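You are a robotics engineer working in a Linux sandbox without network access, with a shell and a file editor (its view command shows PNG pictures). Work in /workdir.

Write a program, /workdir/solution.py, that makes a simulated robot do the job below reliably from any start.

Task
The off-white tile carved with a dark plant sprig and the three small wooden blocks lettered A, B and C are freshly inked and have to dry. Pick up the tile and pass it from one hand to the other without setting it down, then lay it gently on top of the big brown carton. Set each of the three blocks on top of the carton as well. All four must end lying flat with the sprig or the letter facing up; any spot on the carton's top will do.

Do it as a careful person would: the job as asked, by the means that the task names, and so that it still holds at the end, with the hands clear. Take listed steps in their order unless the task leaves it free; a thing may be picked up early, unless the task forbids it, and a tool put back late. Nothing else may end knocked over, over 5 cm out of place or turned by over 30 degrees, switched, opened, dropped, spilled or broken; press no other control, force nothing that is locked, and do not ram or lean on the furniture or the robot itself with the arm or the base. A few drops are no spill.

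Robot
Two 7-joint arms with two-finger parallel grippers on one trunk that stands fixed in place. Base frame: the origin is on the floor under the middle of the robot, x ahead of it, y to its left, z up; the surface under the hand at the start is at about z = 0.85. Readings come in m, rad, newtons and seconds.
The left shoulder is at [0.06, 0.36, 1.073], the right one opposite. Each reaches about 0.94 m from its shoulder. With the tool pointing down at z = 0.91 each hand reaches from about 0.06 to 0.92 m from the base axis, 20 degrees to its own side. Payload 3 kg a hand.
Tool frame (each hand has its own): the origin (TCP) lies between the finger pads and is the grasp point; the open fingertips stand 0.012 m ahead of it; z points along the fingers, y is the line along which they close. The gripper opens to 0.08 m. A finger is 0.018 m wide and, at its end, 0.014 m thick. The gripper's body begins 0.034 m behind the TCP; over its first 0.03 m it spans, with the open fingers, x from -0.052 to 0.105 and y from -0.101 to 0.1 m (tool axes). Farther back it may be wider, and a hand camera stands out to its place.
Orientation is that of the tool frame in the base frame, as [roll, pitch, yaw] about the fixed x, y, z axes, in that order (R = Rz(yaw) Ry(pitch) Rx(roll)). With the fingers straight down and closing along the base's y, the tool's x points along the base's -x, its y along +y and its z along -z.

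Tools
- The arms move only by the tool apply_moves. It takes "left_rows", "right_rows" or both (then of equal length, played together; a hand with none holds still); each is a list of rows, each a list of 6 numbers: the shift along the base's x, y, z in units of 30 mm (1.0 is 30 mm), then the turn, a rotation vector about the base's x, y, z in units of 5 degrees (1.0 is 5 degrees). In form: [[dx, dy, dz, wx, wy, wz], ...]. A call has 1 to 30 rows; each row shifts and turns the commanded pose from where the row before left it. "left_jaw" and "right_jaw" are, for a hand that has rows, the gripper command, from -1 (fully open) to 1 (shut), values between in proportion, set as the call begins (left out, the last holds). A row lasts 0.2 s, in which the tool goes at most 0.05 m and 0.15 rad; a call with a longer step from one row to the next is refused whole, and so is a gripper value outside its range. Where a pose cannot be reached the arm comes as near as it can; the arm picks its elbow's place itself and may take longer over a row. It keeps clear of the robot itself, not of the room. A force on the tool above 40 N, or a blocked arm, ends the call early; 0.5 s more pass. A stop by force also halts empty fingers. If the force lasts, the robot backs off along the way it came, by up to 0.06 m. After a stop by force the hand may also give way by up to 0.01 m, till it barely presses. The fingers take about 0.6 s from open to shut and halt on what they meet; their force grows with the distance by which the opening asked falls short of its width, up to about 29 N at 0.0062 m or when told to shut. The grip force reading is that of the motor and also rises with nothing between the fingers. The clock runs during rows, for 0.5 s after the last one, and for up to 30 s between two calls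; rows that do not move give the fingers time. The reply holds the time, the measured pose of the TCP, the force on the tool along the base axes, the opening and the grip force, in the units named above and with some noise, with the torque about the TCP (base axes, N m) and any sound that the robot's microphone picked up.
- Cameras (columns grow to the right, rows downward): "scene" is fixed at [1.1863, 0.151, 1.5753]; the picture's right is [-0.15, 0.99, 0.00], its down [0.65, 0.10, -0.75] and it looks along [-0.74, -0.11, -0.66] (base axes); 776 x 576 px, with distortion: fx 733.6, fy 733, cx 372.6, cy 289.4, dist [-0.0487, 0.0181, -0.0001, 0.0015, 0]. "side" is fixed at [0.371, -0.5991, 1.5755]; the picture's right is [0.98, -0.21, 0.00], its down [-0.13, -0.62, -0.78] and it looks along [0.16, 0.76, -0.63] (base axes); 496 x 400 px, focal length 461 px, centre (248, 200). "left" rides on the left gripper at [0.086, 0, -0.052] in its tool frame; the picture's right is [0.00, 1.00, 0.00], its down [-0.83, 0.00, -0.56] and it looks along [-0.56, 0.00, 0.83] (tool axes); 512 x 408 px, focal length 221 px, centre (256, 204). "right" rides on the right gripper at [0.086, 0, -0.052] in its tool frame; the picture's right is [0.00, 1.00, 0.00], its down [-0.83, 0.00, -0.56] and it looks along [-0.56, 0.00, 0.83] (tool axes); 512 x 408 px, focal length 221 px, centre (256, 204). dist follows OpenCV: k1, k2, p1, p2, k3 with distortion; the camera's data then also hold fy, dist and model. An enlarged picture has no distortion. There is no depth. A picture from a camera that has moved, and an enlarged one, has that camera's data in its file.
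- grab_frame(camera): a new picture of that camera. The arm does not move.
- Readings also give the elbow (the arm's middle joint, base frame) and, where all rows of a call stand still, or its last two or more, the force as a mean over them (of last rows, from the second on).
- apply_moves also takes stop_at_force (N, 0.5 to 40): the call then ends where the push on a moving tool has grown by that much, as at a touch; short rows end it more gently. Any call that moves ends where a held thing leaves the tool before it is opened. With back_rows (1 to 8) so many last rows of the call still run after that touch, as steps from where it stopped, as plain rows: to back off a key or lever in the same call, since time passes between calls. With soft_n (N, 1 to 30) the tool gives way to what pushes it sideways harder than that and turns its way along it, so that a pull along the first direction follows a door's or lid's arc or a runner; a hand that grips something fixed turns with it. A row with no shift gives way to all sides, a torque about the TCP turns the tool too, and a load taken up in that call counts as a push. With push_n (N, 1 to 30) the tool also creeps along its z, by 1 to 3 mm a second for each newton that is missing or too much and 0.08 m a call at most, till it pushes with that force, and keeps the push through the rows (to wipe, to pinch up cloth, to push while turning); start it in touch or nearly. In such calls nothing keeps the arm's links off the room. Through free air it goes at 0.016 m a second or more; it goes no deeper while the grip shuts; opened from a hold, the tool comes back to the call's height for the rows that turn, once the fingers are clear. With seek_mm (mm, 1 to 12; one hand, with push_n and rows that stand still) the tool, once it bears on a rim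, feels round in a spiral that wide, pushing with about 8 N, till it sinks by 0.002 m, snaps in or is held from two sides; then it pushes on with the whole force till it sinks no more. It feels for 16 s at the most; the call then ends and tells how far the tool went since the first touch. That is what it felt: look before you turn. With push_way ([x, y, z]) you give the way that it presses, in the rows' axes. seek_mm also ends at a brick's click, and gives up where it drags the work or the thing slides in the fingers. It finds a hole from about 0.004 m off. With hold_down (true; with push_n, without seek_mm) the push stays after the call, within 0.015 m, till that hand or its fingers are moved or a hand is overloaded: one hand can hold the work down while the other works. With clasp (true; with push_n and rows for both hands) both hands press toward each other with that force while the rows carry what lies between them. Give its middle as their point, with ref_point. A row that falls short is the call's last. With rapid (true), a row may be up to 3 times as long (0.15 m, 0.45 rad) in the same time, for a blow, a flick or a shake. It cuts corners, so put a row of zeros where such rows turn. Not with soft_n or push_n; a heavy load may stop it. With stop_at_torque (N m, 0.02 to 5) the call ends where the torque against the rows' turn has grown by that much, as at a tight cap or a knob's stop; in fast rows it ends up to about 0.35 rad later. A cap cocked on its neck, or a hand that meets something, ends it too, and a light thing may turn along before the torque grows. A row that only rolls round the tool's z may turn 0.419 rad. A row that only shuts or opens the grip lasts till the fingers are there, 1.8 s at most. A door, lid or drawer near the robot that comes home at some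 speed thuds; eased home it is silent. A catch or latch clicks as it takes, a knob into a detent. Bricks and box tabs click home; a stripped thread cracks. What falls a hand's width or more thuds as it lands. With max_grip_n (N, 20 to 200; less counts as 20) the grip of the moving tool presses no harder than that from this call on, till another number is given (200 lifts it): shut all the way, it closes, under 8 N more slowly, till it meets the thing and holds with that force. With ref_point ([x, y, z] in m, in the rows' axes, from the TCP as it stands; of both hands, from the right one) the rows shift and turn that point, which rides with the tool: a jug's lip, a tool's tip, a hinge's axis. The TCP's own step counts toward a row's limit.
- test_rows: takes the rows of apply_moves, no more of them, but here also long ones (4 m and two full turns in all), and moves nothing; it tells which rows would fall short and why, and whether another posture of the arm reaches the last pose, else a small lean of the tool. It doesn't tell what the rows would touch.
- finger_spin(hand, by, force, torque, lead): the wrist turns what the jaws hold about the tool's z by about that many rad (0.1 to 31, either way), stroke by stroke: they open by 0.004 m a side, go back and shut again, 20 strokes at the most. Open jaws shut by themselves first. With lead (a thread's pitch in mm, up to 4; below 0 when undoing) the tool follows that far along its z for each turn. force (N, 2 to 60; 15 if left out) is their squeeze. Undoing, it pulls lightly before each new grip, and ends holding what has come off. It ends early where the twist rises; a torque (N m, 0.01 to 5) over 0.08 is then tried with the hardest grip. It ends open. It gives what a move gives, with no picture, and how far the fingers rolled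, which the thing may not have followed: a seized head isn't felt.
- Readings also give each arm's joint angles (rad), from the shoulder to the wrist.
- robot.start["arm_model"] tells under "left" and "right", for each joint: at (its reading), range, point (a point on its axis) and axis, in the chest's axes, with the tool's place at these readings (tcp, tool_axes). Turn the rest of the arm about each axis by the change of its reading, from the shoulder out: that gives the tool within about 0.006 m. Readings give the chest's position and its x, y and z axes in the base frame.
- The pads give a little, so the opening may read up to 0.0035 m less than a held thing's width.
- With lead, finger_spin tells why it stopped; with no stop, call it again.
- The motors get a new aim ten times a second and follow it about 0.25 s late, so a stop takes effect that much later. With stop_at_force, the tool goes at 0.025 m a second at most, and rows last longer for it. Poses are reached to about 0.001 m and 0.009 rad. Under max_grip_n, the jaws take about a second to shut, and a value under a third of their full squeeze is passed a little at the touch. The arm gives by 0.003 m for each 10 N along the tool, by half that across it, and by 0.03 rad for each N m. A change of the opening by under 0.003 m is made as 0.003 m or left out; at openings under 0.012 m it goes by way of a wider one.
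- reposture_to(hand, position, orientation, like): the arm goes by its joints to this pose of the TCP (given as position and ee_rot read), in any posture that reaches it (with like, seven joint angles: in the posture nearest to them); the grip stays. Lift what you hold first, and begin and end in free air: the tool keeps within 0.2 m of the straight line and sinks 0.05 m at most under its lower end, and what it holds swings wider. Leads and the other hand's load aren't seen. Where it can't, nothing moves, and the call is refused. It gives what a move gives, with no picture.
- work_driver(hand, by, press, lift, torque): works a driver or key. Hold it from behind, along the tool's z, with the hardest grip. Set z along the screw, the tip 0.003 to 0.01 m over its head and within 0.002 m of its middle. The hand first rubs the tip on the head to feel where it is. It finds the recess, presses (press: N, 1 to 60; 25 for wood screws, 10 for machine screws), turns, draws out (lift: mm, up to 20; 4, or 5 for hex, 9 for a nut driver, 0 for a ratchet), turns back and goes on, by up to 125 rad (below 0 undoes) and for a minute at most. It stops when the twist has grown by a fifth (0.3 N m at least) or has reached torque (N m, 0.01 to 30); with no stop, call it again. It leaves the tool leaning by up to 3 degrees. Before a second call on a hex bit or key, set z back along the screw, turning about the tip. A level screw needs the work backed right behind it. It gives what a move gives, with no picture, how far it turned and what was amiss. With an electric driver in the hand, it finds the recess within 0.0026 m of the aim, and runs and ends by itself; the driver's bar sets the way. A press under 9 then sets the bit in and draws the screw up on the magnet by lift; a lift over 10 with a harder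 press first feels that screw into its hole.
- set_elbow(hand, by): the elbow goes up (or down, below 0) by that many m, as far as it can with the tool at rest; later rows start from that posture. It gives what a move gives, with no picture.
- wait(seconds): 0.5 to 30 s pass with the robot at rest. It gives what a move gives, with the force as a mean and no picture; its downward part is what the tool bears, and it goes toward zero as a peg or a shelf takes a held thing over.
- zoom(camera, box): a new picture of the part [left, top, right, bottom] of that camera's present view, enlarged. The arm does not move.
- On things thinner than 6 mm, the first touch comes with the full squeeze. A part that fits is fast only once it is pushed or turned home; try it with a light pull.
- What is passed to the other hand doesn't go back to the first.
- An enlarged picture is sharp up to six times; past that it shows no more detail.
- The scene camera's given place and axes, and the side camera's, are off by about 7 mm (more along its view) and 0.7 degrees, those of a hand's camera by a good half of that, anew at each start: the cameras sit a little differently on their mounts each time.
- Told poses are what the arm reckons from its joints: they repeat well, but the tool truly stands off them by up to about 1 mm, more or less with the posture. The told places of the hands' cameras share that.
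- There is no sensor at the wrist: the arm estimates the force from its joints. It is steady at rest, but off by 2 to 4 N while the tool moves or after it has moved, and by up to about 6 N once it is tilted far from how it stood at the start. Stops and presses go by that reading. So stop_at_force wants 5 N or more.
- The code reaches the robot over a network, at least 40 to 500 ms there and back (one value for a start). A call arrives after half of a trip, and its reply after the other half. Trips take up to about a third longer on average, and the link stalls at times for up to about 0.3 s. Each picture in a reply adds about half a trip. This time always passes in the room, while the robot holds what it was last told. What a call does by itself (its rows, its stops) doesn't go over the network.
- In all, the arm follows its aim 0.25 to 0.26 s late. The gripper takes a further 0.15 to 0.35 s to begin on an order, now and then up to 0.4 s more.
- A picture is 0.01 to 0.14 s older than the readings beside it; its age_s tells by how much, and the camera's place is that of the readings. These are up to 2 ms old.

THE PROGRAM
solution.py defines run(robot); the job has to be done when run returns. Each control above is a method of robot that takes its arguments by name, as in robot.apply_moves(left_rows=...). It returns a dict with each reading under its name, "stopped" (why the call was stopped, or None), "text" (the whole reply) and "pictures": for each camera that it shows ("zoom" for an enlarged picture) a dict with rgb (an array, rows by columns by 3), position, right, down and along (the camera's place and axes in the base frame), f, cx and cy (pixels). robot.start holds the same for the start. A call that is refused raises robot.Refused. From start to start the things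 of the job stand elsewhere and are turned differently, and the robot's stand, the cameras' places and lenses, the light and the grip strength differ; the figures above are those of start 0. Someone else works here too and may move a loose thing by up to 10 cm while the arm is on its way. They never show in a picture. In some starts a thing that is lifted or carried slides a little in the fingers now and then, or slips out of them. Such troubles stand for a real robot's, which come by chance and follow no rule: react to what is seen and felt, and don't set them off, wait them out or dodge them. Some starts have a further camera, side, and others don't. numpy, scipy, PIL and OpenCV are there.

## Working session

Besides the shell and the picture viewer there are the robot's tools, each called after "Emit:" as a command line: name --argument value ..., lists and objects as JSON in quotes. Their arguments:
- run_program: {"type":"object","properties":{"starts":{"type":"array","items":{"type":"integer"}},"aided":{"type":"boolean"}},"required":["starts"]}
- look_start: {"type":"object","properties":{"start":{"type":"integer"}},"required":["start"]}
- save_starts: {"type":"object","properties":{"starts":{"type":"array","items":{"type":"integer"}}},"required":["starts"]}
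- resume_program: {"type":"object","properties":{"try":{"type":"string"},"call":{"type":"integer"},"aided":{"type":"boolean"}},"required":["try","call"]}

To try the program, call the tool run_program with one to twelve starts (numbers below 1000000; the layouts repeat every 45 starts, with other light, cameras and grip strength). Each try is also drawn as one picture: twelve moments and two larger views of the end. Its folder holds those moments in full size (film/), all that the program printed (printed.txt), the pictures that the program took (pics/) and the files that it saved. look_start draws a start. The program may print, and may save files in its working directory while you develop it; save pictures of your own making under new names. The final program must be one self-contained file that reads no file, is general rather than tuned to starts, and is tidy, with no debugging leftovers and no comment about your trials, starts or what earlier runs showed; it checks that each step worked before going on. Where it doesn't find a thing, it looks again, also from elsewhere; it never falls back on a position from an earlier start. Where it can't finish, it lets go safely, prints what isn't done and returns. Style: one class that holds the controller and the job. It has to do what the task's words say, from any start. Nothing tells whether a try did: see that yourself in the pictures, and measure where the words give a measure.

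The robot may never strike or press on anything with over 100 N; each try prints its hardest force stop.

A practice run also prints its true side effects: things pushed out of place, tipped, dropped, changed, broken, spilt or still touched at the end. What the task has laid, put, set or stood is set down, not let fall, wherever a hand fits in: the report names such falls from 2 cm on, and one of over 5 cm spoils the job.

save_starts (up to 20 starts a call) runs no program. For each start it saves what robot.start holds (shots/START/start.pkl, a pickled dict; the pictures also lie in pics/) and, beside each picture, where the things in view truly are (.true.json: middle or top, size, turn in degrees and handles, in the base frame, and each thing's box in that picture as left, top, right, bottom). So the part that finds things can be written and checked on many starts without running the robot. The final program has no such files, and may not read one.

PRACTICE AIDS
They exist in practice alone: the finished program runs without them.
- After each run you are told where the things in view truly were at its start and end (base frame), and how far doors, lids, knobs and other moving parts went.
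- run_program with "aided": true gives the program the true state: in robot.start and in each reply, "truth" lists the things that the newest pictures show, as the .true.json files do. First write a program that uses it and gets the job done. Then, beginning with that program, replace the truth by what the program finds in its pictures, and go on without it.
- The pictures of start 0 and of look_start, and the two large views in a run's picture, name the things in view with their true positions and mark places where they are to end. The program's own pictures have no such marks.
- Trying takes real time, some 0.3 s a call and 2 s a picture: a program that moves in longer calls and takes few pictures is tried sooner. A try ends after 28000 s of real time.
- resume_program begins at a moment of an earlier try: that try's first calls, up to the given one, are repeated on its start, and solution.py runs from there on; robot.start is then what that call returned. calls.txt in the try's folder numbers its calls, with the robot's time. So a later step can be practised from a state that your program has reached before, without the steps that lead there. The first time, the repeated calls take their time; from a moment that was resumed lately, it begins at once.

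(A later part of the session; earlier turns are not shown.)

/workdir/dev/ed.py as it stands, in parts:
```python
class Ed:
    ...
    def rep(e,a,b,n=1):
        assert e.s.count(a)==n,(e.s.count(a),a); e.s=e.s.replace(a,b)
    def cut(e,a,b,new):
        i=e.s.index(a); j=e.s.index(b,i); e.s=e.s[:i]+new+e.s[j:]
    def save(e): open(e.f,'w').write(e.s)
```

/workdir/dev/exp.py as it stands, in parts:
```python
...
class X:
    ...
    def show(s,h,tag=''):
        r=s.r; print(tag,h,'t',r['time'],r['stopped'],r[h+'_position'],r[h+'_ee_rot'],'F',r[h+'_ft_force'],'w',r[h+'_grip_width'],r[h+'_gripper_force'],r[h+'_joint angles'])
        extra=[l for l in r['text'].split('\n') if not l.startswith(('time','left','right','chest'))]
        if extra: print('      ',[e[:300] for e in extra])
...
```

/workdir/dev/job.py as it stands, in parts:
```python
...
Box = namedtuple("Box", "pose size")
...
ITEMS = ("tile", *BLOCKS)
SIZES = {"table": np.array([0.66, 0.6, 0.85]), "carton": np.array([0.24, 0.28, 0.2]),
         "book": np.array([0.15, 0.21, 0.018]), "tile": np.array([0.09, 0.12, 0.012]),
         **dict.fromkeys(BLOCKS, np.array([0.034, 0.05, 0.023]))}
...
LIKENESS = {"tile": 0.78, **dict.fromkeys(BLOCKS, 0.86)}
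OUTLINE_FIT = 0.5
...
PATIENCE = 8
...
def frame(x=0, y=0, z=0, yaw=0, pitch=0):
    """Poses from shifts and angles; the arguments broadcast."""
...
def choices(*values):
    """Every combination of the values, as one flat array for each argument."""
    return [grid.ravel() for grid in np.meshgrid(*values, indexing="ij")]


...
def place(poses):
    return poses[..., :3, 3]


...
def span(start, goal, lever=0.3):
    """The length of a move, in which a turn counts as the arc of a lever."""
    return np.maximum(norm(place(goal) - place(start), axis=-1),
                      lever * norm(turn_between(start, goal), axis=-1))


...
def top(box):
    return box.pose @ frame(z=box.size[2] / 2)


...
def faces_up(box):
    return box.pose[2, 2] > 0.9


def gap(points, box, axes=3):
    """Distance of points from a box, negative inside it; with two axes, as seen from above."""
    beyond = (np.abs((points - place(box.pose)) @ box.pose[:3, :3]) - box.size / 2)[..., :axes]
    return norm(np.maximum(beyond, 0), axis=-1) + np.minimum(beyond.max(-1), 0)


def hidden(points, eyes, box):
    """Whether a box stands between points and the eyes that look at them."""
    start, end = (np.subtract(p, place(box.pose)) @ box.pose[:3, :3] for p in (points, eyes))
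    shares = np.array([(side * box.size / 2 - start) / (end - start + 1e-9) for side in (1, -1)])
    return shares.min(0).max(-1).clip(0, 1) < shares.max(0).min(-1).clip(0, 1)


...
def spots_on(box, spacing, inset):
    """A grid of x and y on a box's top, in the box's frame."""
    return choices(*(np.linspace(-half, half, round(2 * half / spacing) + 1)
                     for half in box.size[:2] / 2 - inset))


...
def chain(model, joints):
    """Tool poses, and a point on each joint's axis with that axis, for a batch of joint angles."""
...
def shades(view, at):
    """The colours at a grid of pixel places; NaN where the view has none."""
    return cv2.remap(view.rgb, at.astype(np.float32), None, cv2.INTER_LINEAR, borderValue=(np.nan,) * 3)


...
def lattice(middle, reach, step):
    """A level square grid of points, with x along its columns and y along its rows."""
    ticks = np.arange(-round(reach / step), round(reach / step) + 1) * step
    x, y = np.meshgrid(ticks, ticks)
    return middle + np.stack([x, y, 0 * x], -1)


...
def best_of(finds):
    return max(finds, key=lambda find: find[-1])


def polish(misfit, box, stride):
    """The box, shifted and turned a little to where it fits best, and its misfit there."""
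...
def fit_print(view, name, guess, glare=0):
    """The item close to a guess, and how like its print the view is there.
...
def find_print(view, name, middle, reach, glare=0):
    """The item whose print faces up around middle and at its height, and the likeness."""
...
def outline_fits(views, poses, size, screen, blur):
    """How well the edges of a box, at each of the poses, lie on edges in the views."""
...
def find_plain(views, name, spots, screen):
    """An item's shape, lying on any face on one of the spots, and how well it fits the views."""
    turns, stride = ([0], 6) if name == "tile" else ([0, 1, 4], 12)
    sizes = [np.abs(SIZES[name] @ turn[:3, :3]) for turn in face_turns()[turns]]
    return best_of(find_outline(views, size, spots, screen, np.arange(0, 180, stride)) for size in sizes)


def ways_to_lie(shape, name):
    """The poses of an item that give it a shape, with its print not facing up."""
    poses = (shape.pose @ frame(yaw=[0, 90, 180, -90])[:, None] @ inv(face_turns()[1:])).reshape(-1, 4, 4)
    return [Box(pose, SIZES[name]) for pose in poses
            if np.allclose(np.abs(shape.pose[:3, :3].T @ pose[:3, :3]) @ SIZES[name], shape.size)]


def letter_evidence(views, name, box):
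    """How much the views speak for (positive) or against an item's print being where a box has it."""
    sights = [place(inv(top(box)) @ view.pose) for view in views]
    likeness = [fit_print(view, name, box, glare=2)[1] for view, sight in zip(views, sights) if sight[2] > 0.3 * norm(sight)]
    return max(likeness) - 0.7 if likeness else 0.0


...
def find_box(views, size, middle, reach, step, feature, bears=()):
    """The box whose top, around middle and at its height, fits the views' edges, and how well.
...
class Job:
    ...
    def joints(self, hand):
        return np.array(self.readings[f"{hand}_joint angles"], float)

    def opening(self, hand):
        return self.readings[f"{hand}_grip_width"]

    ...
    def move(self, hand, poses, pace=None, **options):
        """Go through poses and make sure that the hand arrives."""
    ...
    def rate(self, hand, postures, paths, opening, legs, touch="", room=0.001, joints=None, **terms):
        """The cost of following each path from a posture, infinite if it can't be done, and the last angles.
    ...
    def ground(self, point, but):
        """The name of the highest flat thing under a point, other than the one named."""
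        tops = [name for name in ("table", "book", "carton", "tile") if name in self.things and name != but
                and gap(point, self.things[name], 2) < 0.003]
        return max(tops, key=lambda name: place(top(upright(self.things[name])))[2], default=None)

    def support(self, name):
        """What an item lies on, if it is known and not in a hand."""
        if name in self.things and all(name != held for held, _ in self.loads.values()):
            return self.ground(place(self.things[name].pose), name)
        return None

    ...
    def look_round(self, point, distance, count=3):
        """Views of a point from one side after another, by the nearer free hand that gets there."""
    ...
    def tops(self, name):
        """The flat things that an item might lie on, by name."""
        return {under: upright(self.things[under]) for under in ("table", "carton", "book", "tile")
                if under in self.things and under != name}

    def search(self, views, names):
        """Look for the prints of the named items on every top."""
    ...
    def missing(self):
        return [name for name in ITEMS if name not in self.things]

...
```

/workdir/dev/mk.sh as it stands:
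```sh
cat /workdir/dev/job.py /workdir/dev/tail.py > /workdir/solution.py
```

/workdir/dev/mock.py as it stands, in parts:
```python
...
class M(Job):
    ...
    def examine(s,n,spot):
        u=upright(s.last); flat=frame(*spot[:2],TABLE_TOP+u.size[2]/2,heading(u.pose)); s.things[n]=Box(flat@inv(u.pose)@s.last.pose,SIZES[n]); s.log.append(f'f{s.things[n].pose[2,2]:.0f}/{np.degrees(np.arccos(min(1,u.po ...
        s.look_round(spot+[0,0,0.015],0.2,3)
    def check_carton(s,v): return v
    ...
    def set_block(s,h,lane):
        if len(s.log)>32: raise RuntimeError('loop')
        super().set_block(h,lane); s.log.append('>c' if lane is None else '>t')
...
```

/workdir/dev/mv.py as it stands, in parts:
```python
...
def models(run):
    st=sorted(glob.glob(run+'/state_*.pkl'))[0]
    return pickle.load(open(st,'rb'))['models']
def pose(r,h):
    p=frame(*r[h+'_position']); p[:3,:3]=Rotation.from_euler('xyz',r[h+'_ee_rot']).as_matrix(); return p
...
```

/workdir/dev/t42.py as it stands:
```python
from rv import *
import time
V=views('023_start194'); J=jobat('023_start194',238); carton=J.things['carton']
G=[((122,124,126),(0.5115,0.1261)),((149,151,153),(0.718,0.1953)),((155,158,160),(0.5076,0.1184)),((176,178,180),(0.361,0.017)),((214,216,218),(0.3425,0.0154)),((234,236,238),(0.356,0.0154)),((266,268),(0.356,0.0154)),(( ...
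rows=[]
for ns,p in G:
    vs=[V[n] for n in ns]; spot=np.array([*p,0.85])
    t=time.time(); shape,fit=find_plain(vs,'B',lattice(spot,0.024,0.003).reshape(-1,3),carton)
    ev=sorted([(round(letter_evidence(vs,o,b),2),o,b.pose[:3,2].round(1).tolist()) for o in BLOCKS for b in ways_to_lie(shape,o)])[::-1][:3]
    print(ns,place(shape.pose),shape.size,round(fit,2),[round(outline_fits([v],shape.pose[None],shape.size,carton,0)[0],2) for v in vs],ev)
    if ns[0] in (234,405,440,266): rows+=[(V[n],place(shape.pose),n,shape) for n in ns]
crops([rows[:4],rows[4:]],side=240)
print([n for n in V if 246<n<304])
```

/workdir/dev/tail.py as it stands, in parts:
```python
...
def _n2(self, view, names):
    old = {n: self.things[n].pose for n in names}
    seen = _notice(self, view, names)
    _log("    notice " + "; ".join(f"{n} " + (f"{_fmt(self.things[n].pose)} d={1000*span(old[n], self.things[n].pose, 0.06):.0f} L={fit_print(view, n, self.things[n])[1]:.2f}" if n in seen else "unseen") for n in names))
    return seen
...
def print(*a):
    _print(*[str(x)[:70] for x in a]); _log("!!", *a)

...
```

View /workdir/dev/o.png

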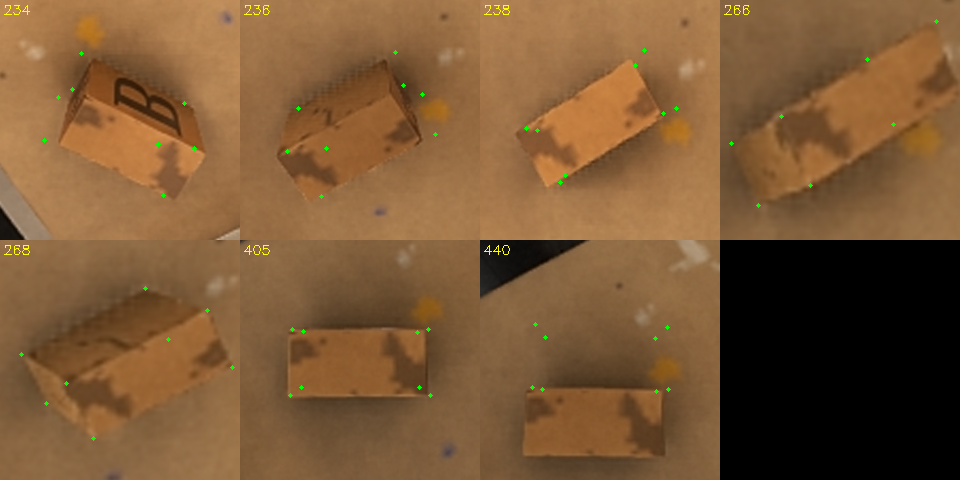

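```bash
cd /workdir/dev; cat > /tmp/e.py <<'EOF'
from ed import Ed
e=Ed()
e.cut('''    parts = np.array_split(trials, len(trials) // 3000 + 1)
''','''def find_plain(''','''    nudges = frame(*choices((-0.001, 0, 0.001), (-0.001, 0, 0.001), 0, np.array([-0.15, 0, 0.15]) / size.max()))
    for blur, keep in ((0.003, 150), (0.0015, 20), (0.001, 1)):
        parts = np.array_split(trials, len(trials) // 3000 + 1)
        fits = np.concatenate([outline_fits(views, poses, size, screen, blur) for poses in parts])
        best = trials[np.argsort(-fits)[:keep]]
        trials = (best[:, None] @ nudges).reshape(-1, 4, 4)
    box, misfit = polish(lambda trial: -outline_fits(views, trial.pose[None], size, screen, 0)[0],
                         Box(best[0], size), 0.001)
    return box, -misfit


''')
e.save()
EOF
cat ed.py; PYTHONPATH=. python /tmp/e.py; grep -n -A18 "^def find_outline" job.py | tail -8; time python t42.py | sed 's/np.float64//g; s/np.float32//g' | cut -c1-100; ls ../runs/*/data.pkl
```

```text
class Ed:
    def __init__(e,f='job.py'): e.f=f; e.s=open(f).read()
    def rep(e,a,b,n=1):
        assert e.s.count(a)==n,(e.s.count(a),a); e.s=e.s.replace(a,b)
    def cut(e,a,b,new):
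        i=e.s.index(a); j=e.s.index(b,i); e.s=e.s[:i]+new+e.s[j:]
    def save(e): open(e.f,'w').write(e.s)
482-    return box, -misfit
483-
484-
485-def find_plain(views, name, spots, screen):
486-    """An item's shape, lying on any face on one of the spots, and how well it fits the views."""
487-    turns, stride = ([0], 6) if name == "tile" else ([0, 1, 4], 12)
488-    sizes = [np.abs(SIZES[name] @ turn[:3, :3]) for turn in face_turns()[turns]]
489-    return best_of(find_outline(views, size, spots, screen, np.arange(0, 180, stride)) for size in sizes)
(122, 124, 126) [0.512 0.126 0.867] [0.023 0.05  0.034] 0.69 [(0.74), (0.72), (0.51)] [(0.0, 'C', [0
(149, 151, 153) [0.718 0.195 0.861] [0.034 0.05  0.023] 0.69 [(0.71), (0.71), (0.53)] [(0.0, 'C', [0
(155, 158, 160) [0.508 0.118 0.867] [0.023 0.05  0.034] 0.72 [(0.7), (0.68), (0.64)] [((0.25), 'B', 
(176, 178, 180) [0.361 0.017 0.861] [0.034 0.05  0.023] 0.78 [(0.77), (0.7), (0.72)] [(0.0, 'C', [0.
(214, 216, 218) [0.342 0.015 0.861] [0.034 0.05  0.023] 0.78 [(0.77), (0.65), (0.74)] [(0.0, 'C', [0
(234, 236, 238) [0.359 0.015 0.867] [0.023 0.05  0.034] 0.64 [(0.53), (0.61), (0.67)] [((0.25), 'B',
(266, 268) [0.358 0.015 0.867] [0.023 0.05  0.034] 0.62 [(0.58), (0.6)] [(0.0, 'C', [0.9, 0.5, 0.0])
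(299, 301, 303) [0.359 0.015 0.867] [0.023 0.05  0.034] 0.75 [(0.64), (0.75), (0.69)] [((0.24), 'B',
(320, 322, 324) [0.36  0.018 0.861] [0.034 0.05  0.023] 0.77 [(0.77), (0.62), (0.8)] [(0.0, 'C', [0.
(337, 339, 341) [0.36  0.017 0.867] [0.023 0.05  0.034] 0.8 [(0.76), (0.73), (0.77)] [((0.26), 'B', 
(396, 398, 400) [0.363 0.017 0.867] [0.023 0.05  0.034] 0.7 [(0.52), (0.71), (0.76)] [((0.24), 'B', 
(405,) [0.363 0.015 0.867] [0.023 0.05  0.034] 0.75 [(0.75)] [(0.0, 'C', [0.9, -0.5, 0.0]), (0.0, 'C
(440,) [0.364 0.017 0.867] [0.023 0.05  0.034] 0.7 [(0.7)] [(0.0, 'C', [0.9, -0.5, 0.0]), (0.0, 'C',
[249, 251, 253, 255, 257, 259, 261, 263, 266, 268, 270, 272, 274, 277, 279, 281, 283, 286, 288, 291,
../runs/017_start100/data.pkl
../runs/017_start101/data.pkl
../runs/017_start66/data.pkl
../runs/017_start70/data.pkl
../runs/017_start95/data.pkl
real	0m21.631s
user	0m18.934s
sys	0m3.349s
```

```bash
cd /workdir/dev; cat > slips.py <<'EOF'
import glob,re,sys
for d in sorted(glob.glob('/workdir/runs/0*_start*')):
    if d.split('/')[-1][:3]<sys.argv[1]: continue
    try: L=open(d+'/debug.txt').read().split('\n')
    except: continue
    for i,l in enumerate(L):
        if 'SLIP' in l:
            p=[float(x) for x in re.search(r'\[(.*?)\]',l).group(1).split()]
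            name=re.search(r'Trouble: (\w+)',' '.join(L[i:i+3])); name=name.group(1) if name else '?'
            nxt=[m for m in L[i:] if m.strip().startswith('carton') and ';' in m][:1]
            m=re.search(name+r' \(([^)]*)\)',nxt[0]) if nxt else None
            q=[float(x) for x in m.group(1).split(',')] if m else None
            seg=L[i:L.index(nxt[0],i)] if nxt else []
            print(d.split('/')[-1][:3]+'_'+d.split('start')[-1],name,f'z={p[2]:.2f}',f'went {((q[0]-p[0])**2+(q[1]-p[1])**2)**.5:.2f} z={q[2]:.3f}' if q else 'lost?','tipped' if any(name+" doesn't lie" in s for s in seg) else '',end=' | ')
EOF
python slips.py 010
```

```text
011_96 C z=1.13 lost?  | 011_96 B z=1.12 lost?  | 011_97 C z=1.13 went 0.04 z=0.862  | 011_97 B z=0.93 went 0.04 z=0.862  | 011_98 C z=0.94 went 0.01 z=0.862  | 011_98 C z=1.13 went 0.01 z=0.862  | 017_66 ? z=0.95 lost?  | 018_0 B z=0.94 went 0.00 z=0.862  | 018_62 C z=0.95 lost?  | 020_107 C z=0.95 went 0.02 z=0.862  | 020_107 A z=1.11 went 0.07 z=1.062  | 022_137 C z=0.95 went 0.04 z=0.862  | 022_154 A z=0.95 went 0.02 z=0.862  | 022_160 B z=0.95 went 0.00 z=0.862  | 022_160 C z=1.13 went 0.02 z=0.862  | 022_160 C z=1.12 went 0.01 z=0.862  | 023_193 B z=1.12 went 0.03 z=0.862  | 023_193 B z=0.95 went 0.02 z=0.862  | 023_193 B z=1.13 went 0.01 z=0.862  | 023_194 C z=1.00 went 0.03 z=0.862  | 023_194 B z=0.95 went 0.04 z=0.867 tipped | 023_194 C z=1.04 went 0.05 z=0.867 tipped | 023_194 C z=0.90 went 0.02 z=0.862 tipped | 023_194 B z=0.95 went 0.00 z=0.862 tipped | 023_194 C z=0.93 went 0.05 z=0.862 tipped | 023_194 C z=1.13 lost?  | 023_196 B z=1.01 went 0.05 z=0.862  | 023_196 B z=1.09 went 0.00 z=1.062  | 023_200 C z=0.95 went 0.01 z=0.862  | 023_206 C z=0.95 went 0.01 z=0.862  | 023_206 B z=1.03 went 0.03 z=0.862  | 
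```

```bash
cd /workdir/dev; cat > /tmp/e.py <<'EOF'
from ed import Ed
e=Ed()
# prints
e.rep('''def fit_print(view, name, guess, glare=0):
    """The item close to a guess, and how like its print the view is there.

    Light that varies across the face is allowed for as a polynomial of the degree glare.
    """
''','''def fit_print(view, name, guess, expected=False):
    """The item close to a guess, and how like its print the view is there.

    Where the item is expected, glare across its face is allowed for and less of it has to show.
    """
    glare, enough = (2, 0.55) if expected else (0, 0.7)
''')
e.rep("if seen.mean() < 0.7:","if seen.mean() < enough:")
e.rep("def find_print(view, name, middle, reach, glare=0):","def find_print(view, name, middle, reach, expected=False):")
e.rep("found.append(fit_print(view, name, guess, glare))","found.append(fit_print(view, name, guess, expected))")
e.rep("fit_print(view, name, box, glare=2)","fit_print(view, name, box, expected=True)")
e.rep("fit_print(view, name, old, glare=2)","fit_print(view, name, old, expected=True)")
# posture check
e.rep('''            (self.aims[hand],), _, _ = chain(self.models[hand], angles[None])
''','''            (self.aims[hand],), wanted, _ = chain(self.models[hand], angles[None])
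''')
e.rep('''            if stopped or np.abs(self.joints(hand) - angles).max() > 0.25:
''','''            _, reached, _ = chain(self.models[hand], self.joints(hand)[None])
            if stopped or norm(reached - wanted, axis=2).max() > 0.06:
''')
# carton
e.cut('''    def check_carton(self, view):''','''    def look_at_carton''','''    def check_carton(self, view):
        """Bring the carton's place up to date from a view."""
        middle = place(top(self.things["carton"]))
        near, far = (find_box([view], SIZES["carton"], middle, reach, 0.006, colour) for reach in (0.01, 0.12))
        box, fit = far if far[1] > near[1] + 0.12 else near
        if fit < 0.25:
            raise RuntimeError("the carton isn't where it was")
        self.things["carton"] = box
        return view

''')
# search
e.rep('''                        if likeness > best and self.ground(place(found.pose), name) == under:
''','''                        if (likeness > best and self.ground(place(found.pose), name) == under
                                and not hidden(place(top(found)), place(view.pose), self.things["carton"])):
''')
e.cut('''    def examine(self, name, spot):''','''    def missing(self):''','''    def examine(self, name, spot):
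        """Find out from close by whether a missing item lies at a spot, which it is, and on which face."""
        alike, views = [other for other in ITEMS if SIZES[other][0] == SIZES[name][0]
                        and not (other in self.things and faces_up(self.things[other]))], []
        for view in self.look_round(spot + [0, 0, 0.015], 0.2):
            views.append(view)
            middle = spot + [0, 0, SIZES[name][2]]
            other, box, likeness = best_of((other, *find_print(view, other, middle, 0.04, expected=True))
                                           for other in alike)
            if likeness > LIKENESS[name]:
                return self.enter(other, box, name)
        if not views:
            return
        spots = lattice(spot, 0.024, 0.003).reshape(-1, 3)
        shape, fit = find_plain(views, name, spots, self.things["carton"])
        taken = any(gap(place(shape.pose), box) < 0 for box in self.things.values())
        if fit > OUTLINE_FIT and not taken:
            other, box, _ = best_of((other, box, letter_evidence(views, other, box) + 0.01 * (other == name))
                                    for other in alike for box in ways_to_lie(shape, other))
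            self.enter(other, box, name)
            print(f"{other} doesn't lie with its print up")

    def enter(self, name, box, spare):
        """Note an item; a block that bore its name only by guess gets the spare name instead."""
        if name in self.things:
            self.things[spare] = self.things[name]
        self.things[name] = box

''')
# setting
e.rep('''        cost = (60 * np.maximum(0.03 - free, 0) + 30 * np.maximum(0.04 - margin, 0) + 3 * far[spot] + costs[lean]
''','''        wanted = 0.04 if lane is None else INLAND
        cost = (60 * np.maximum(0.03 - free, 0) + 30 * np.maximum(wanted - margin, 0) + 3 * far[spot] + costs[lean]
''')
e.rep('''HOVER = 0.08
''','''HOVER = 0.08
INLAND = 0.12  # how far from the table's edges a block is best handled
''')
e.rep('''        self.move(hand, steps[2:])
        self.set_block(hand, lane)
''','''        self.move(hand, steps[2:])
        self.draw_in(hand)
        self.set_block(hand, lane)

    def draw_in(self, hand):
        """Take a lifted block away from the table's edges before it goes any higher."""
        goals = frame(*choices(*[np.linspace(-0.12, 0.12, 9)] * 2)) @ self.aims[hand]
        cost, _ = self.rate(hand, np.tile(self.joints(hand), (len(goals), 1)), goals[:, None],
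                            np.full(len(goals), self.opening(hand)), 1)
        cost += 20 * np.maximum(INLAND + gap(place(goals), self.things["table"], 2), 0)
        cost += 8 * span(self.aims[hand], goals)
        if np.isfinite(cost.min()) and span(self.aims[hand], goals[cost.argmin()]) > 0.01:
            self.move(hand, [goals[cost.argmin()]])
''')
e.rep('''            self.set_block(*carrying.values(), [] if self.support("tile") == "table" else None)
''','''            self.set_block(*carrying.values(), [])
''')
e.rep("PATIENCE = 8","PATIENCE = 16")
e.rep("for _ in range(45):","for _ in range(5 * PATIENCE):")
e.save()
EOF
PYTHONPATH=. python /tmp/e.py; sed -i 's/fit_print(view, n, self.things\[n\])/fit_print(view, n, self.things[n], True)/' tail.py; python mock.py 14 38 3 20 | cut -c1-200
```

```text
14 cpu 22 sim 188 calls 77 slack 0.17 P P71/26 r:tile(5) l:tile(175) lay(-75,30) R in18 r:B >c ~rR2 l:C ~l!4 >c ~lR4 r:A >c | All four lie on the carton.
38 cpu 21 sim 191 calls 84 slack 0.28 P P30/15 ~r4 r:tile(23) l:tile(-125) lay(-89,30) ~rR2 L in18 l:C >c ~lR4 r:A >c l:B ~l!3 >c ~lR4 | All four lie on the carton.
3 cpu 22 sim 180 calls 64 slack 0.43 P P236/26 r:tile(-10) l:tile(-180) lay(-98,37) R in19 r:C >c r:B >c r:A >c | All four lie on the carton.
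20 cpu 24 sim 210 calls 82 slack 0.10 P P136/15 r:tile(5) l:tile(-110) lay(-80,37) R in19 r:B >c ~rR2 l:A >c l:C >t ~lR2 r:C >c | All four lie on the carton.
```

```bash
cd /workdir/dev; cat > /tmp/e.py <<'EOF'
from ed import Ed
e=Ed()
e.rep('''        for name in self.missing():
            for under, box in self.tops(name).items():
                spots = place(top(box) @ frame(*spots_on(box, 0.004, 0.003)))
''','''        for name in 2 * self.missing():
            for under, box in self.tops(name).items():
                spots = place(top(box) @ frame(*spots_on(box, 0.004, 0.003)))
''')
e.save()
EOF
PYTHONPATH=. python /tmp/e.py; sh mk.sh
```

```text
(no output)
```

Emit:
run_program --starts '[194,214,215,216,217,219,220,221,222,223,224]'

```text
start 194: the program ran to its end; ended at 280 s after 125 calls; force stops 0; side effects: none; picture: runs/024_start194/film.png
truly, at the start (base frame, m): lino block middle [0.386, 0.05, 0.856], turned -90.0 degrees; stock carton middle [0.796, -0.148, 0.95], turned 105.0 degrees; type block middle [0.59, 0.276, 0.862], turned -148.0 degrees; type block middle [0.517, 0.082, 0.862], turned 108.0 degrees; type block middle [0.487, 0.26, 0.862], turned -166.0 degrees; etching paper middle [0.61, -0.16, 0.85], its own corners [[0.535, -0.255, 0.85], [0.685, -0.255, 0.85], [0.685, -0.065, 0.85], [0.535, -0.065, 0.85]], 100% lying open; painting middle [0.62, 0.68, 1.015], turned 180.0 degrees; etching paper middle [0.42, -0.16, 0.85], its own corners [[0.345, -0.255, 0.85], [0.495, -0.255, 0.85], [0.495, -0.065, 0.85], [0.345, -0.065, 0.85]], 100% lying open; edition book middle [0.4, -0.18, 0.859], turned 0.0 degrees
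truly, at the end (base frame, m): lino block middle [0.709, -0.127, 1.056], turned 16.0 degrees; stock carton middle [0.796, -0.148, 0.95], turned 105.0 degrees; type block middle [0.827, -0.187, 1.062], turned -180.0 degrees; type block middle [0.736, -0.241, 1.062], turned 90.0 degrees; type block middle [0.802, -0.084, 1.062], turned -29.0 degrees
truly, parts that move: paper table etching paper drawer slides from 0 (shut) to 381 (open) mm: 0 at the start, 0 to 0 on the way, 0 at the end; paper table blotters drawer slides from 0 (shut) to 381 (open) mm: 0 at the start, 0 to 0 on the way, 0 at the end; paper table white mounts drawer slides from 0 (shut) to 381 (open) mm: 0 at the start, 0 to 0 on the way, 0 at the end; paper table cream mounts drawer slides from 0 (shut) to 381 (open) mm: 0 at the start, 0 to 0 on the way, 0 at the end; easel ledge slides from 0 (shut) to 400 (open) mm: -0 at the start, -0 to -0 on the way, -0 at the end
Trouble: A doesn't show where it was
All four lie on the carton.

start 214: the program ran to its end; ended at 234 s after 113 calls; force stops 0; side effects: none; picture: runs/024_start214/film.png
truly, at the start (base frame, m): lino block middle [0.396, 0.07, 0.856], turned -16.0 degrees; stock carton middle [0.797, -0.077, 0.95], turned 87.0 degrees; type block middle [0.447, 0.185, 0.862], turned 119.0 degrees; type block middle [0.58, 0.075, 0.862], turned -140.0 degrees; type block middle [0.513, 0.089, 0.862], turned -9.0 degrees; etching paper middle [0.61, -0.11, 0.85], its own corners [[0.535, -0.205, 0.85], [0.685, -0.205, 0.85], [0.685, -0.015, 0.85], [0.535, -0.015, 0.85]], 100% lying open; edition book middle [0.4, -0.13, 0.859], turned 0.0 degrees; etching paper middle [0.42, -0.11, 0.85], its own corners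 [[0.345, -0.205, 0.85], [0.495, -0.205, 0.85], [0.495, -0.015, 0.85], [0.345, -0.015, 0.85]], 100% lying open; press felt middle [0.792, 0.182, 0.851], its own corners [[0.666, 0.059, 0.851], [0.905, 0.055, 0.851], [0.912, 0.296, 0.851], [0.673, 0.301, 0.851]], 100% lying open
truly, at the end (base frame, m): lino block middle [0.715, -0.028, 1.056], turned -3.0 degrees; stock carton middle [0.797, -0.078, 0.95], turned 88.0 degrees; type block middle [0.695, -0.146, 1.062], turned -30.0 degrees; type block middle [0.791, 0.0, 1.062], turned 180.0 degrees; type block middle [0.77, -0.149, 1.062], turned -29.0 degrees
truly, parts that move: paper table etching paper drawer slides from 0 (shut) to 381 (open) mm: 0 at the start, 0 to 0 on the way, 0 at the end; paper table blotters drawer slides from 0 (shut) to 381 (open) mm: 0 at the start, 0 to 0 on the way, 0 at the end; paper table white mounts drawer slides from 0 (shut) to 381 (open) mm: 0 at the start, 0 to 0 on the way, 0 at the end; paper table cream mounts drawer slides from 0 (shut) to 381 (open) mm: 0 at the start, 0 to 0 on the way, 0 at the end
All four lie on the carton.

start 215: the program ran to its end; ended at 252 s after 120 calls; force stops 0; side effects: none; picture: runs/024_start215/film.png
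truly, at the start (base frame, m): lino block middle [0.362, 0.025, 0.856], turned -117.0 degrees; stock carton middle [0.773, -0.172, 0.95], turned 72.0 degrees; type block middle [0.592, 0.252, 0.862], turned 26.0 degrees; type block middle [0.547, 0.113, 0.862], turned -158.0 degrees; type block middle [0.397, 0.244, 0.862], turned -59.0 degrees; edition book middle [0.4, -0.18, 0.859], turned 0.0 degrees; etching paper middle [0.42, -0.16, 0.85], its own corners [[0.345, -0.255, 0.85], [0.495, -0.255, 0.85], [0.495, -0.065, 0.85], [0.345, -0.065, 0.85]], 100% lying open; etching paper middle [0.61, -0.16, 0.85], its own corners [[0.535, -0.255, 0.85], [0.685, -0.255, 0.85], [0.685, -0.065, 0.85], [0.535, -0.065, 0.85]], 100% lying open
truly, at the end (base frame, m): lino block middle [0.756, -0.128, 1.056], turned -47.0 degrees; stock carton middle [0.773, -0.173, 0.95], turned 72.0 degrees; type block middle [0.694, -0.069, 1.062], turned 150.0 degrees; type block middle [0.795, -0.227, 1.062], turned 150.0 degrees; type block middle [0.652, -0.198, 1.062], turned 151.0 degrees
truly, parts that move: paper table etching paper drawer slides from 0 (shut) to 381 (open) mm: 0 at the start, 0 to 0 on the way, 0 at the end; paper table blotters drawer slides from 0 (shut) to 381 (open) mm: 0 at the start, 0 to 0 on the way, 0 at the end; paper table white mounts drawer slides from 0 (shut) to 381 (open) mm: 0 at the start, 0 to 0 on the way, 0 at the end; easel ledge slides from 0 (shut) to 400 (open) mm: -0 at the start, -0 to -0 on the way, -0 at the end
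C has moved
All four lie on the carton.

start 216: the program ran to its end; ended at 377 s after 160 calls; force stops 0; side effects: none; picture: runs/024_start216/film.png
truly, at the start (base frame, m): lino block middle [0.348, 0.229, 0.856], turned 179.0 degrees; stock carton middle [0.793, -0.172, 0.95], turned 95.0 degrees; type block middle [0.501, 0.095, 0.862], turned -141.0 degrees; type block middle [0.566, 0.001, 0.862], turned -60.0 degrees; type block middle [0.575, 0.286, 0.862], turned -86.0 degrees; etching paper middle [0.61, -0.16, 0.85], its own corners [[0.535, -0.255, 0.85], [0.685, -0.255, 0.85], [0.685, -0.065, 0.85], [0.535, -0.065, 0.85]], 100% lying open; edition book middle [0.4, -0.18, 0.859], turned 0.0 degrees; etching paper middle [0.42, -0.16, 0.85], its own corners [[0.345, -0.255, 0.85], [0.495, -0.255, 0.85], [0.495, -0.065, 0.85], [0.345, -0.065, 0.85]], 100% lying open
truly, at the end (base frame, m): lino block middle [0.719, -0.148, 1.056], turned -161.0 degrees; stock carton middle [0.794, -0.172, 0.95], turned 94.0 degrees; type block middle [0.789, -0.237, 1.062], turned 120.0 degrees; type block middle [0.825, -0.143, 1.062], turned -60.0 degrees; type block middle [0.702, -0.272, 1.062], turned -90.0 degrees
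truly, parts that move: paper table etching paper drawer slides from 0 (shut) to 381 (open) mm: 0 at the start, 0 to 0 on the way, 0 at the end; paper table blotters drawer slides from 0 (shut) to 381 (open) mm: 0 at the start, 0 to 0 on the way, 0 at the end; easel ledge slides from 0 (shut) to 400 (open) mm: -0 at the start, -0 to -0 on the way, -0 at the end; paper table white mounts drawer slides from 0 (shut) to 381 (open) mm: 0 at the start, 0 to 0 on the way, 0 at the end
Trouble: A doesn't show where it was
Trouble: it found no way there; nothing moved
Trouble: the left hand fell short
All four lie on the carton.

start 217: the program ran to its end; ended at 238 s after 97 calls; force stops 0; side effects: none; picture: runs/024_start217/film.png
truly, at the start (base frame, m): lino block middle [0.367, 0.173, 0.856], turned 138.0 degrees; stock carton middle [0.71, -0.13, 0.95], turned 4.0 degrees; type block middle [0.558, 0.329, 0.862], turned -89.0 degrees; type block middle [0.569, 0.072, 0.862], turned 35.0 degrees; type block middle [0.429, 0.292, 0.862], turned 33.0 degrees; edition book middle [0.4, -0.13, 0.859], turned 0.0 degrees; etching paper middle [0.42, -0.11, 0.85], its own corners [[0.345, -0.205, 0.85], [0.495, -0.205, 0.85], [0.495, -0.015, 0.85], [0.345, -0.015, 0.85]], 100% lying open; etching paper middle [0.61, -0.11, 0.85], its own corners [[0.535, -0.205, 0.85], [0.685, -0.205, 0.85], [0.685, -0.015, 0.85], [0.535, -0.015, 0.85]], 100% lying open
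truly, at the end (base frame, m): lino block middle [0.645, -0.075, 1.056], turned -175.0 degrees; stock carton middle [0.71, -0.13, 0.95], turned 4.0 degrees; type block middle [0.656, -0.187, 1.062], turned 30.0 degrees; type block middle [0.762, -0.194, 1.062], turned 30.0 degrees; type block middle [0.748, -0.047, 1.062], turned -89.0 degrees
truly, parts that move: paper table etching paper drawer slides from 0 (shut) to 381 (open) mm: 0 at the start, 0 to 0 on the way, 0 at the end; paper table blotters drawer slides from 0 (shut) to 381 (open) mm: 0 at the start, 0 to 0 on the way, 0 at the end; paper table white mounts drawer slides from 0 (shut) to 381 (open) mm: 0 at the start, 0 to 0 on the way, 0 at the end; easel ledge slides from 0 (shut) to 400 (open) mm: -0 at the start, -0 to -0 on the way, -0 at the end; paper table cream mounts drawer slides from 0 (shut) to 381 (open) mm: 0 at the start, 0 to 0 on the way, 0 at the end
All four lie on the carton.

start 219: the program ran to its end; ended at 330 s after 147 calls; force stops 0; side effects: none; picture: runs/024_start219/film.png
truly, at the start (base frame, m): lino block middle [0.362, 0.112, 0.856], turned 111.0 degrees; stock carton middle [0.783, -0.177, 0.95], turned -5.0 degrees; type block middle [0.476, 0.166, 0.862], turned -166.0 degrees; type block middle [0.622, 0.263, 0.862], turned -79.0 degrees; type block middle [0.49, 0.267, 0.862], turned -28.0 degrees; etching paper middle [0.61, -0.16, 0.85], its own corners [[0.535, -0.255, 0.85], [0.685, -0.255, 0.85], [0.685, -0.065, 0.85], [0.535, -0.065, 0.85]], 100% lying open; etching paper middle [0.42, -0.16, 0.85], its own corners [[0.345, -0.255, 0.85], [0.495, -0.255, 0.85], [0.495, -0.065, 0.85], [0.345, -0.065, 0.85]], 100%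 lying open; edition book middle [0.4, -0.18, 0.859], turned 0.0 degrees; painting middle [0.62, 0.68, 1.015], turned 180.0 degrees
truly, at the end (base frame, m): lino block middle [0.727, -0.11, 1.056], turned 175.0 degrees; stock carton middle [0.781, -0.177, 0.95], turned -5.0 degrees; type block middle [0.717, -0.241, 1.062], turned 180.0 degrees; type block middle [0.828, -0.161, 1.062], turned -90.0 degrees; type block middle [0.788, -0.26, 1.062], turned -90.0 degrees
truly, parts that move: paper table etching paper drawer slides from 0 (shut) to 381 (open) mm: 0 at the start, 0 to 0 on the way, 0 at the end; paper table blotters drawer slides from 0 (shut) to 381 (open) mm: 0 at the start, 0 to 0 on the way, 0 at the end; paper table white mounts drawer slides from 0 (shut) to 381 (open) mm: 0 at the start, 0 to 0 on the way, 0 at the end; easel ledge slides from 0 (shut) to 400 (open) mm: -0 at the start, -0 to -0 on the way, -0 at the end
Trouble: A doesn't show where it was
Trouble: A slipped out of the right hand
Trouble: C doesn't show where it was
All four lie on the carton.

start 220: the program ran to its end; ended at 518 s after 222 calls; force stops 0; side effects: none; picture: runs/024_start220/film.png
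truly, at the start (base frame, m): lino block middle [0.371, 0.226, 0.856], turned -94.0 degrees; stock carton middle [0.82, -0.15, 0.95], turned 90.0 degrees; type block middle [0.503, 0.043, 0.862], turned 45.0 degrees; type block middle [0.627, 0.01, 0.862], turned -36.0 degrees; type block middle [0.478, 0.194, 0.862], turned -142.0 degrees; etching paper middle [0.61, -0.16, 0.85], its own corners [[0.535, -0.255, 0.85], [0.685, -0.255, 0.85], [0.685, -0.065, 0.85], [0.535, -0.065, 0.85]], 100% lying open; edition book middle [0.4, -0.18, 0.859], turned 0.0 degrees; etching paper middle [0.42, -0.16, 0.85], its own corners [[0.345, -0.255, 0.85], [0.495, -0.255, 0.85], [0.495, -0.065, 0.85], [0.345, -0.065, 0.85]], 100% lying open
truly, at the end (base frame, m): lino block middle [0.742, -0.118, 1.056], turned -2.0 degrees; stock carton middle [0.819, -0.15, 0.95], turned 90.0 degrees; type block middle [0.739, -0.223, 1.062], turned 90.0 degrees; type block middle [0.823, -0.107, 1.062], turned -180.0 degrees; type block middle [0.799, -0.206, 1.062], turned 89.0 degrees
truly, parts that move: paper table etching paper drawer slides from 0 (shut) to 381 (open) mm: 0 at the start, 0 to 0 on the way, 0 at the end; paper table blotters drawer slides from 0 (shut) to 381 (open) mm: 0 at the start, 0 to 0 on the way, 0 at the end; easel ledge slides from 0 (shut) to 400 (open) mm: -0 at the start, -0 to -0 on the way, -0 at the end; paper table white mounts drawer slides from 0 (shut) to 381 (open) mm: 0 at the start, 0 to 0 on the way, 0 at the end; paper table cream mounts drawer slides from 0 (shut) to 381 (open) mm: 0 at the start, 0 to 0 on the way, 0 at the end
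Trouble: B slipped out of the right hand
B doesn't lie with its print up
Trouble: B slipped out of the right hand
B doesn't lie with its print up
Trouble: B slipped out of the right hand
Trouble: B slipped out of the right hand
All four lie on the carton.

start 221: the program ran to its end; ended at 571 s after 251 calls; force stops 0; side effects: none; picture: runs/024_start221/film.png
truly, at the start (base frame, m): lino block middle [0.38, 0.179, 0.856], turned -116.0 degrees; stock carton middle [0.714, -0.179, 0.95], turned -13.0 degrees; type block middle [0.585, 0.204, 0.862], turned 48.0 degrees; type block middle [0.567, 0.045, 0.862], turned -126.0 degrees; type block middle [0.495, 0.017, 0.862], turned 172.0 degrees; etching paper middle [0.61, -0.16, 0.85], its own corners [[0.535, -0.255, 0.85], [0.685, -0.255, 0.85], [0.685, -0.065, 0.85], [0.535, -0.065, 0.85]], 100% lying open; painting middle [0.62, 0.68, 1.015], turned 180.0 degrees; edition book middle [0.4, -0.18, 0.859], turned 0.0 degrees; etching paper middle [0.42, -0.16, 0.85], its own corners [[0.345, -0.255, 0.85], [0.495, -0.255, 0.85], [0.495, -0.065, 0.85], [0.345, -0.065, 0.85]], 100% lying open
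truly, at the end (base frame, m): lino block middle [0.689, -0.126, 1.056], turned -43.0 degrees; stock carton middle [0.714, -0.18, 0.95], turned -13.0 degrees; type block middle [0.793, -0.099, 1.062], turned -120.0 degrees; type block middle [0.613, 0.018, 0.862], turned -129.0 degrees; type block middle [0.637, -0.244, 1.062], turned 150.0 degrees
truly, parts that move: paper table etching paper drawer slides from 0 (shut) to 381 (open) mm: 0 at the start, 0 to 0 on the way, 0 at the end; paper table blotters drawer slides from 0 (shut) to 381 (open) mm: 0 at the start, 0 to 0 on the way, 0 at the end; paper table white mounts drawer slides from 0 (shut) to 381 (open) mm: 0 at the start, 0 to 0 on the way, 0 at the end
Trouble: no safe way for the left hand
Trouble: the carton isn't where it was
Trouble: the right hand didn't get hold of B
Trouble: no way to move B
Trouble: no way to move B
Trouble: no way to move B
Trouble: no way to move B
Trouble: no way to move B
Trouble: no way to move B
Trouble: no way to move B
Trouble: no way to move B
Trouble: no way to move B
Trouble: no way to move B
Trouble: no way to move B
Trouble: no way to move B
Trouble: no way to move B
Not on the carton as asked: B

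start 222: the program ran to its end; ended at 401 s after 174 calls; force stops 0; side effects: none; picture: runs/024_start222/film.png
truly, at the start (base frame, m): lino block middle [0.361, 0.127, 0.856], turned 146.0 degrees; stock carton middle [0.803, -0.117, 0.95], turned -179.0 degrees; type block middle [0.515, 0.16, 0.862], turned 8.0 degrees; type block middle [0.553, 0.028, 0.862], turned -51.0 degrees; type block middle [0.478, 0.293, 0.862], turned -52.0 degrees; etching paper middle [0.61, -0.11, 0.85], its own corners [[0.535, -0.205, 0.85], [0.685, -0.205, 0.85], [0.685, -0.015, 0.85], [0.535, -0.015, 0.85]], 100% lying open; edition book middle [0.4, -0.13, 0.859], turned 0.0 degrees; etching paper middle [0.42, -0.11, 0.85], its own corners [[0.345, -0.205, 0.85], [0.495, -0.205, 0.85], [0.495, -0.015, 0.85], [0.345, -0.015, 0.85]], 100% lying open
truly, at the end (base frame, m): lino block middle [0.738, -0.056, 1.056], turned -180.0 degrees; stock carton middle [0.802, -0.117, 0.95], turned -179.0 degrees; type block middle [0.831, -0.008, 1.062], turned -90.0 degrees; type block middle [0.758, -0.201, 1.062], turned -90.0 degrees; type block middle [0.757, -0.159, 1.062], turned -89.0 degrees
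truly, parts that move: paper table etching paper drawer slides from 0 (shut) to 381 (open) mm: 0 at the start, 0 to 0 on the way, 0 at the end; paper table blotters drawer slides from 0 (shut) to 381 (open) mm: 0 at the start, 0 to 0 on the way, 0 at the end; paper table white mounts drawer slides from 0 (shut) to 381 (open) mm: 0 at the start, 0 to 0 on the way, 0 at the end; paper table cream mounts drawer slides from 0 (shut) to 381 (open) mm: 0 at the start, 0 to 0 on the way, 0 at the end; easel ledge slides from 0 (shut) to 400 (open) mm: -0 at the start, -0 to -0 on the way, -0 at the end
Trouble: B slipped out of the right hand
Trouble: C slipped out of the left hand
C doesn't lie with its print up
C doesn't lie with its print up
All four lie on the carton.

start 223: the program ran to its end; ended at 749 s after 247 calls; force stops 0; side effects: lino block tipped; lino block on the floor; lino block was dropped, not set down; lino block was let fall 79 cm into its place; picture: runs/024_start223/film.png
truly, at the start (base frame, m): lino block middle [0.48, 0.053, 0.856], turned 159.0 degrees; stock carton middle [0.838, -0.184, 0.95], turned -178.0 degrees; type block middle [0.627, -0.021, 0.862], turned 82.0 degrees; type block middle [0.604, 0.162, 0.862], turned -144.0 degrees; type block middle [0.365, 0.259, 0.862], turned 33.0 degrees; etching paper middle [0.61, -0.16, 0.85], its own corners [[0.535, -0.255, 0.85], [0.685, -0.255, 0.85], [0.685, -0.065, 0.85], [0.535, -0.065, 0.85]], 100% lying open; edition book middle [0.4, -0.18, 0.859], turned 0.0 degrees; etching paper middle [0.42, -0.16, 0.85], its own corners [[0.345, -0.255, 0.85], [0.495, -0.255, 0.85], [0.495, -0.065, 0.85], [0.345, -0.065, 0.85]], 100% lying open
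truly, at the end (base frame, m): lino block middle [0.275, 0.029, 0.042], turned 179.0 degrees; stock carton middle [0.838, -0.184, 0.95], turned -178.0 degrees; type block middle [0.79, -0.147, 1.062], turned 60.0 degrees; type block middle [0.777, -0.252, 1.062], turned 180.0 degrees; type block middle [0.759, -0.076, 1.062], turned 90.0 degrees
truly, parts that move: paper table etching paper drawer slides from 0 (shut) to 381 (open) mm: 0 at the start, 0 to 0 on the way, 0 at the end; paper table blotters drawer slides from 0 (shut) to 381 (open) mm: 0 at the start, 0 to 0 on the way, 0 at the end; paper table white mounts drawer slides from 0 (shut) to 381 (open) mm: 0 at the start, 0 to 0 on the way, 0 at the end; paper table cream mounts drawer slides from 0 (shut) to 381 (open) mm: 0 at the start, 0 to 0 on the way, 0 at the end
Trouble: tile isn't where it should be
Trouble: C slipped out of the left hand
tile doesn't lie with its print up
Trouble: C slipped out of the left hand
C doesn't lie with its print up
Trouble: C slipped out of the right hand
Trouble: C slipped out of the right hand
Not on the carton as asked: tile

start 224: the program ran to its end; ended at 1173 s after 501 calls; force stops 0; side effects: none; picture: runs/024_start224/film.png
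truly, at the start (base frame, m): lino block middle [0.376, 0.177, 0.856], turned 59.0 degrees; stock carton middle [0.812, -0.175, 0.95], turned -84.0 degrees; type block middle [0.626, 0.078, 0.862], turned -75.0 degrees; type block middle [0.509, 0.087, 0.862], turned -83.0 degrees; type block middle [0.524, 0.016, 0.862], turned -88.0 degrees; etching paper middle [0.61, -0.16, 0.85], its own corners [[0.535, -0.255, 0.85], [0.685, -0.255, 0.85], [0.685, -0.065, 0.85], [0.535, -0.065, 0.85]], 100% lying open; edition book middle [0.4, -0.18, 0.859], turned 0.0 degrees; etching paper middle [0.42, -0.16, 0.85], its own corners [[0.345, -0.255, 0.85], [0.495, -0.255, 0.85], [0.495, -0.065, 0.85], [0.345, -0.065, 0.85]], 100% lying open
truly, at the end (base frame, m): lino block middle [0.751, -0.153, 1.056], turned 159.0 degrees; stock carton middle [0.811, -0.175, 0.95], turned -84.0 degrees; type block middle [0.843, -0.157, 1.062], turned -179.0 degrees; type block middle [0.722, -0.261, 1.062], turned -120.0 degrees; type block middle [0.837, -0.235, 1.062], turned -89.0 degrees
truly, parts that move: paper table etching paper drawer slides from 0 (shut) to 381 (open) mm: 0 at the start, 0 to 0 on the way, 0 at the end; paper table blotters drawer slides from 0 (shut) to 381 (open) mm: 0 at the start, 0 to 0 on the way, 0 at the end; paper table white mounts drawer slides from 0 (shut) to 381 (open) mm: 0 at the start, 0 to 0 on the way, 0 at the end; paper table cream mounts drawer slides from 0 (shut) to 381 (open) mm: 0 at the start, 0 to 0 on the way, 0 at the end; easel ledge slides from 0 (shut) to 400 (open) mm: -0 at the start, -0 to -0 on the way, -0 at the end
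C has moved
C has moved
Trouble: B slipped out of the right hand
B doesn't lie with its print up
Trouble: C slipped out of the right hand
B doesn't lie with its print up
Trouble: A slipped out of the right hand
A doesn't lie with its print up
B doesn't lie with its print up
Trouble: B slipped out of the right hand
A doesn't lie with its print up
Trouble: A slipped out of the right hand
Trouble: A slipped out of the right hand
A doesn't lie with its print up
A doesn't lie with its print up
Trouble: A slipped out of the right hand
A doesn't lie with its print up
Trouble: A slipped out of the left hand
A doesn't lie with its print up
A doesn't lie with its print up
Trouble: A slipped out of the left hand
A doesn't lie with its print up
Trouble: A slipped out of the right hand
A doesn't lie with its print up
A doesn't lie with its print up
All four lie on the carton.
```

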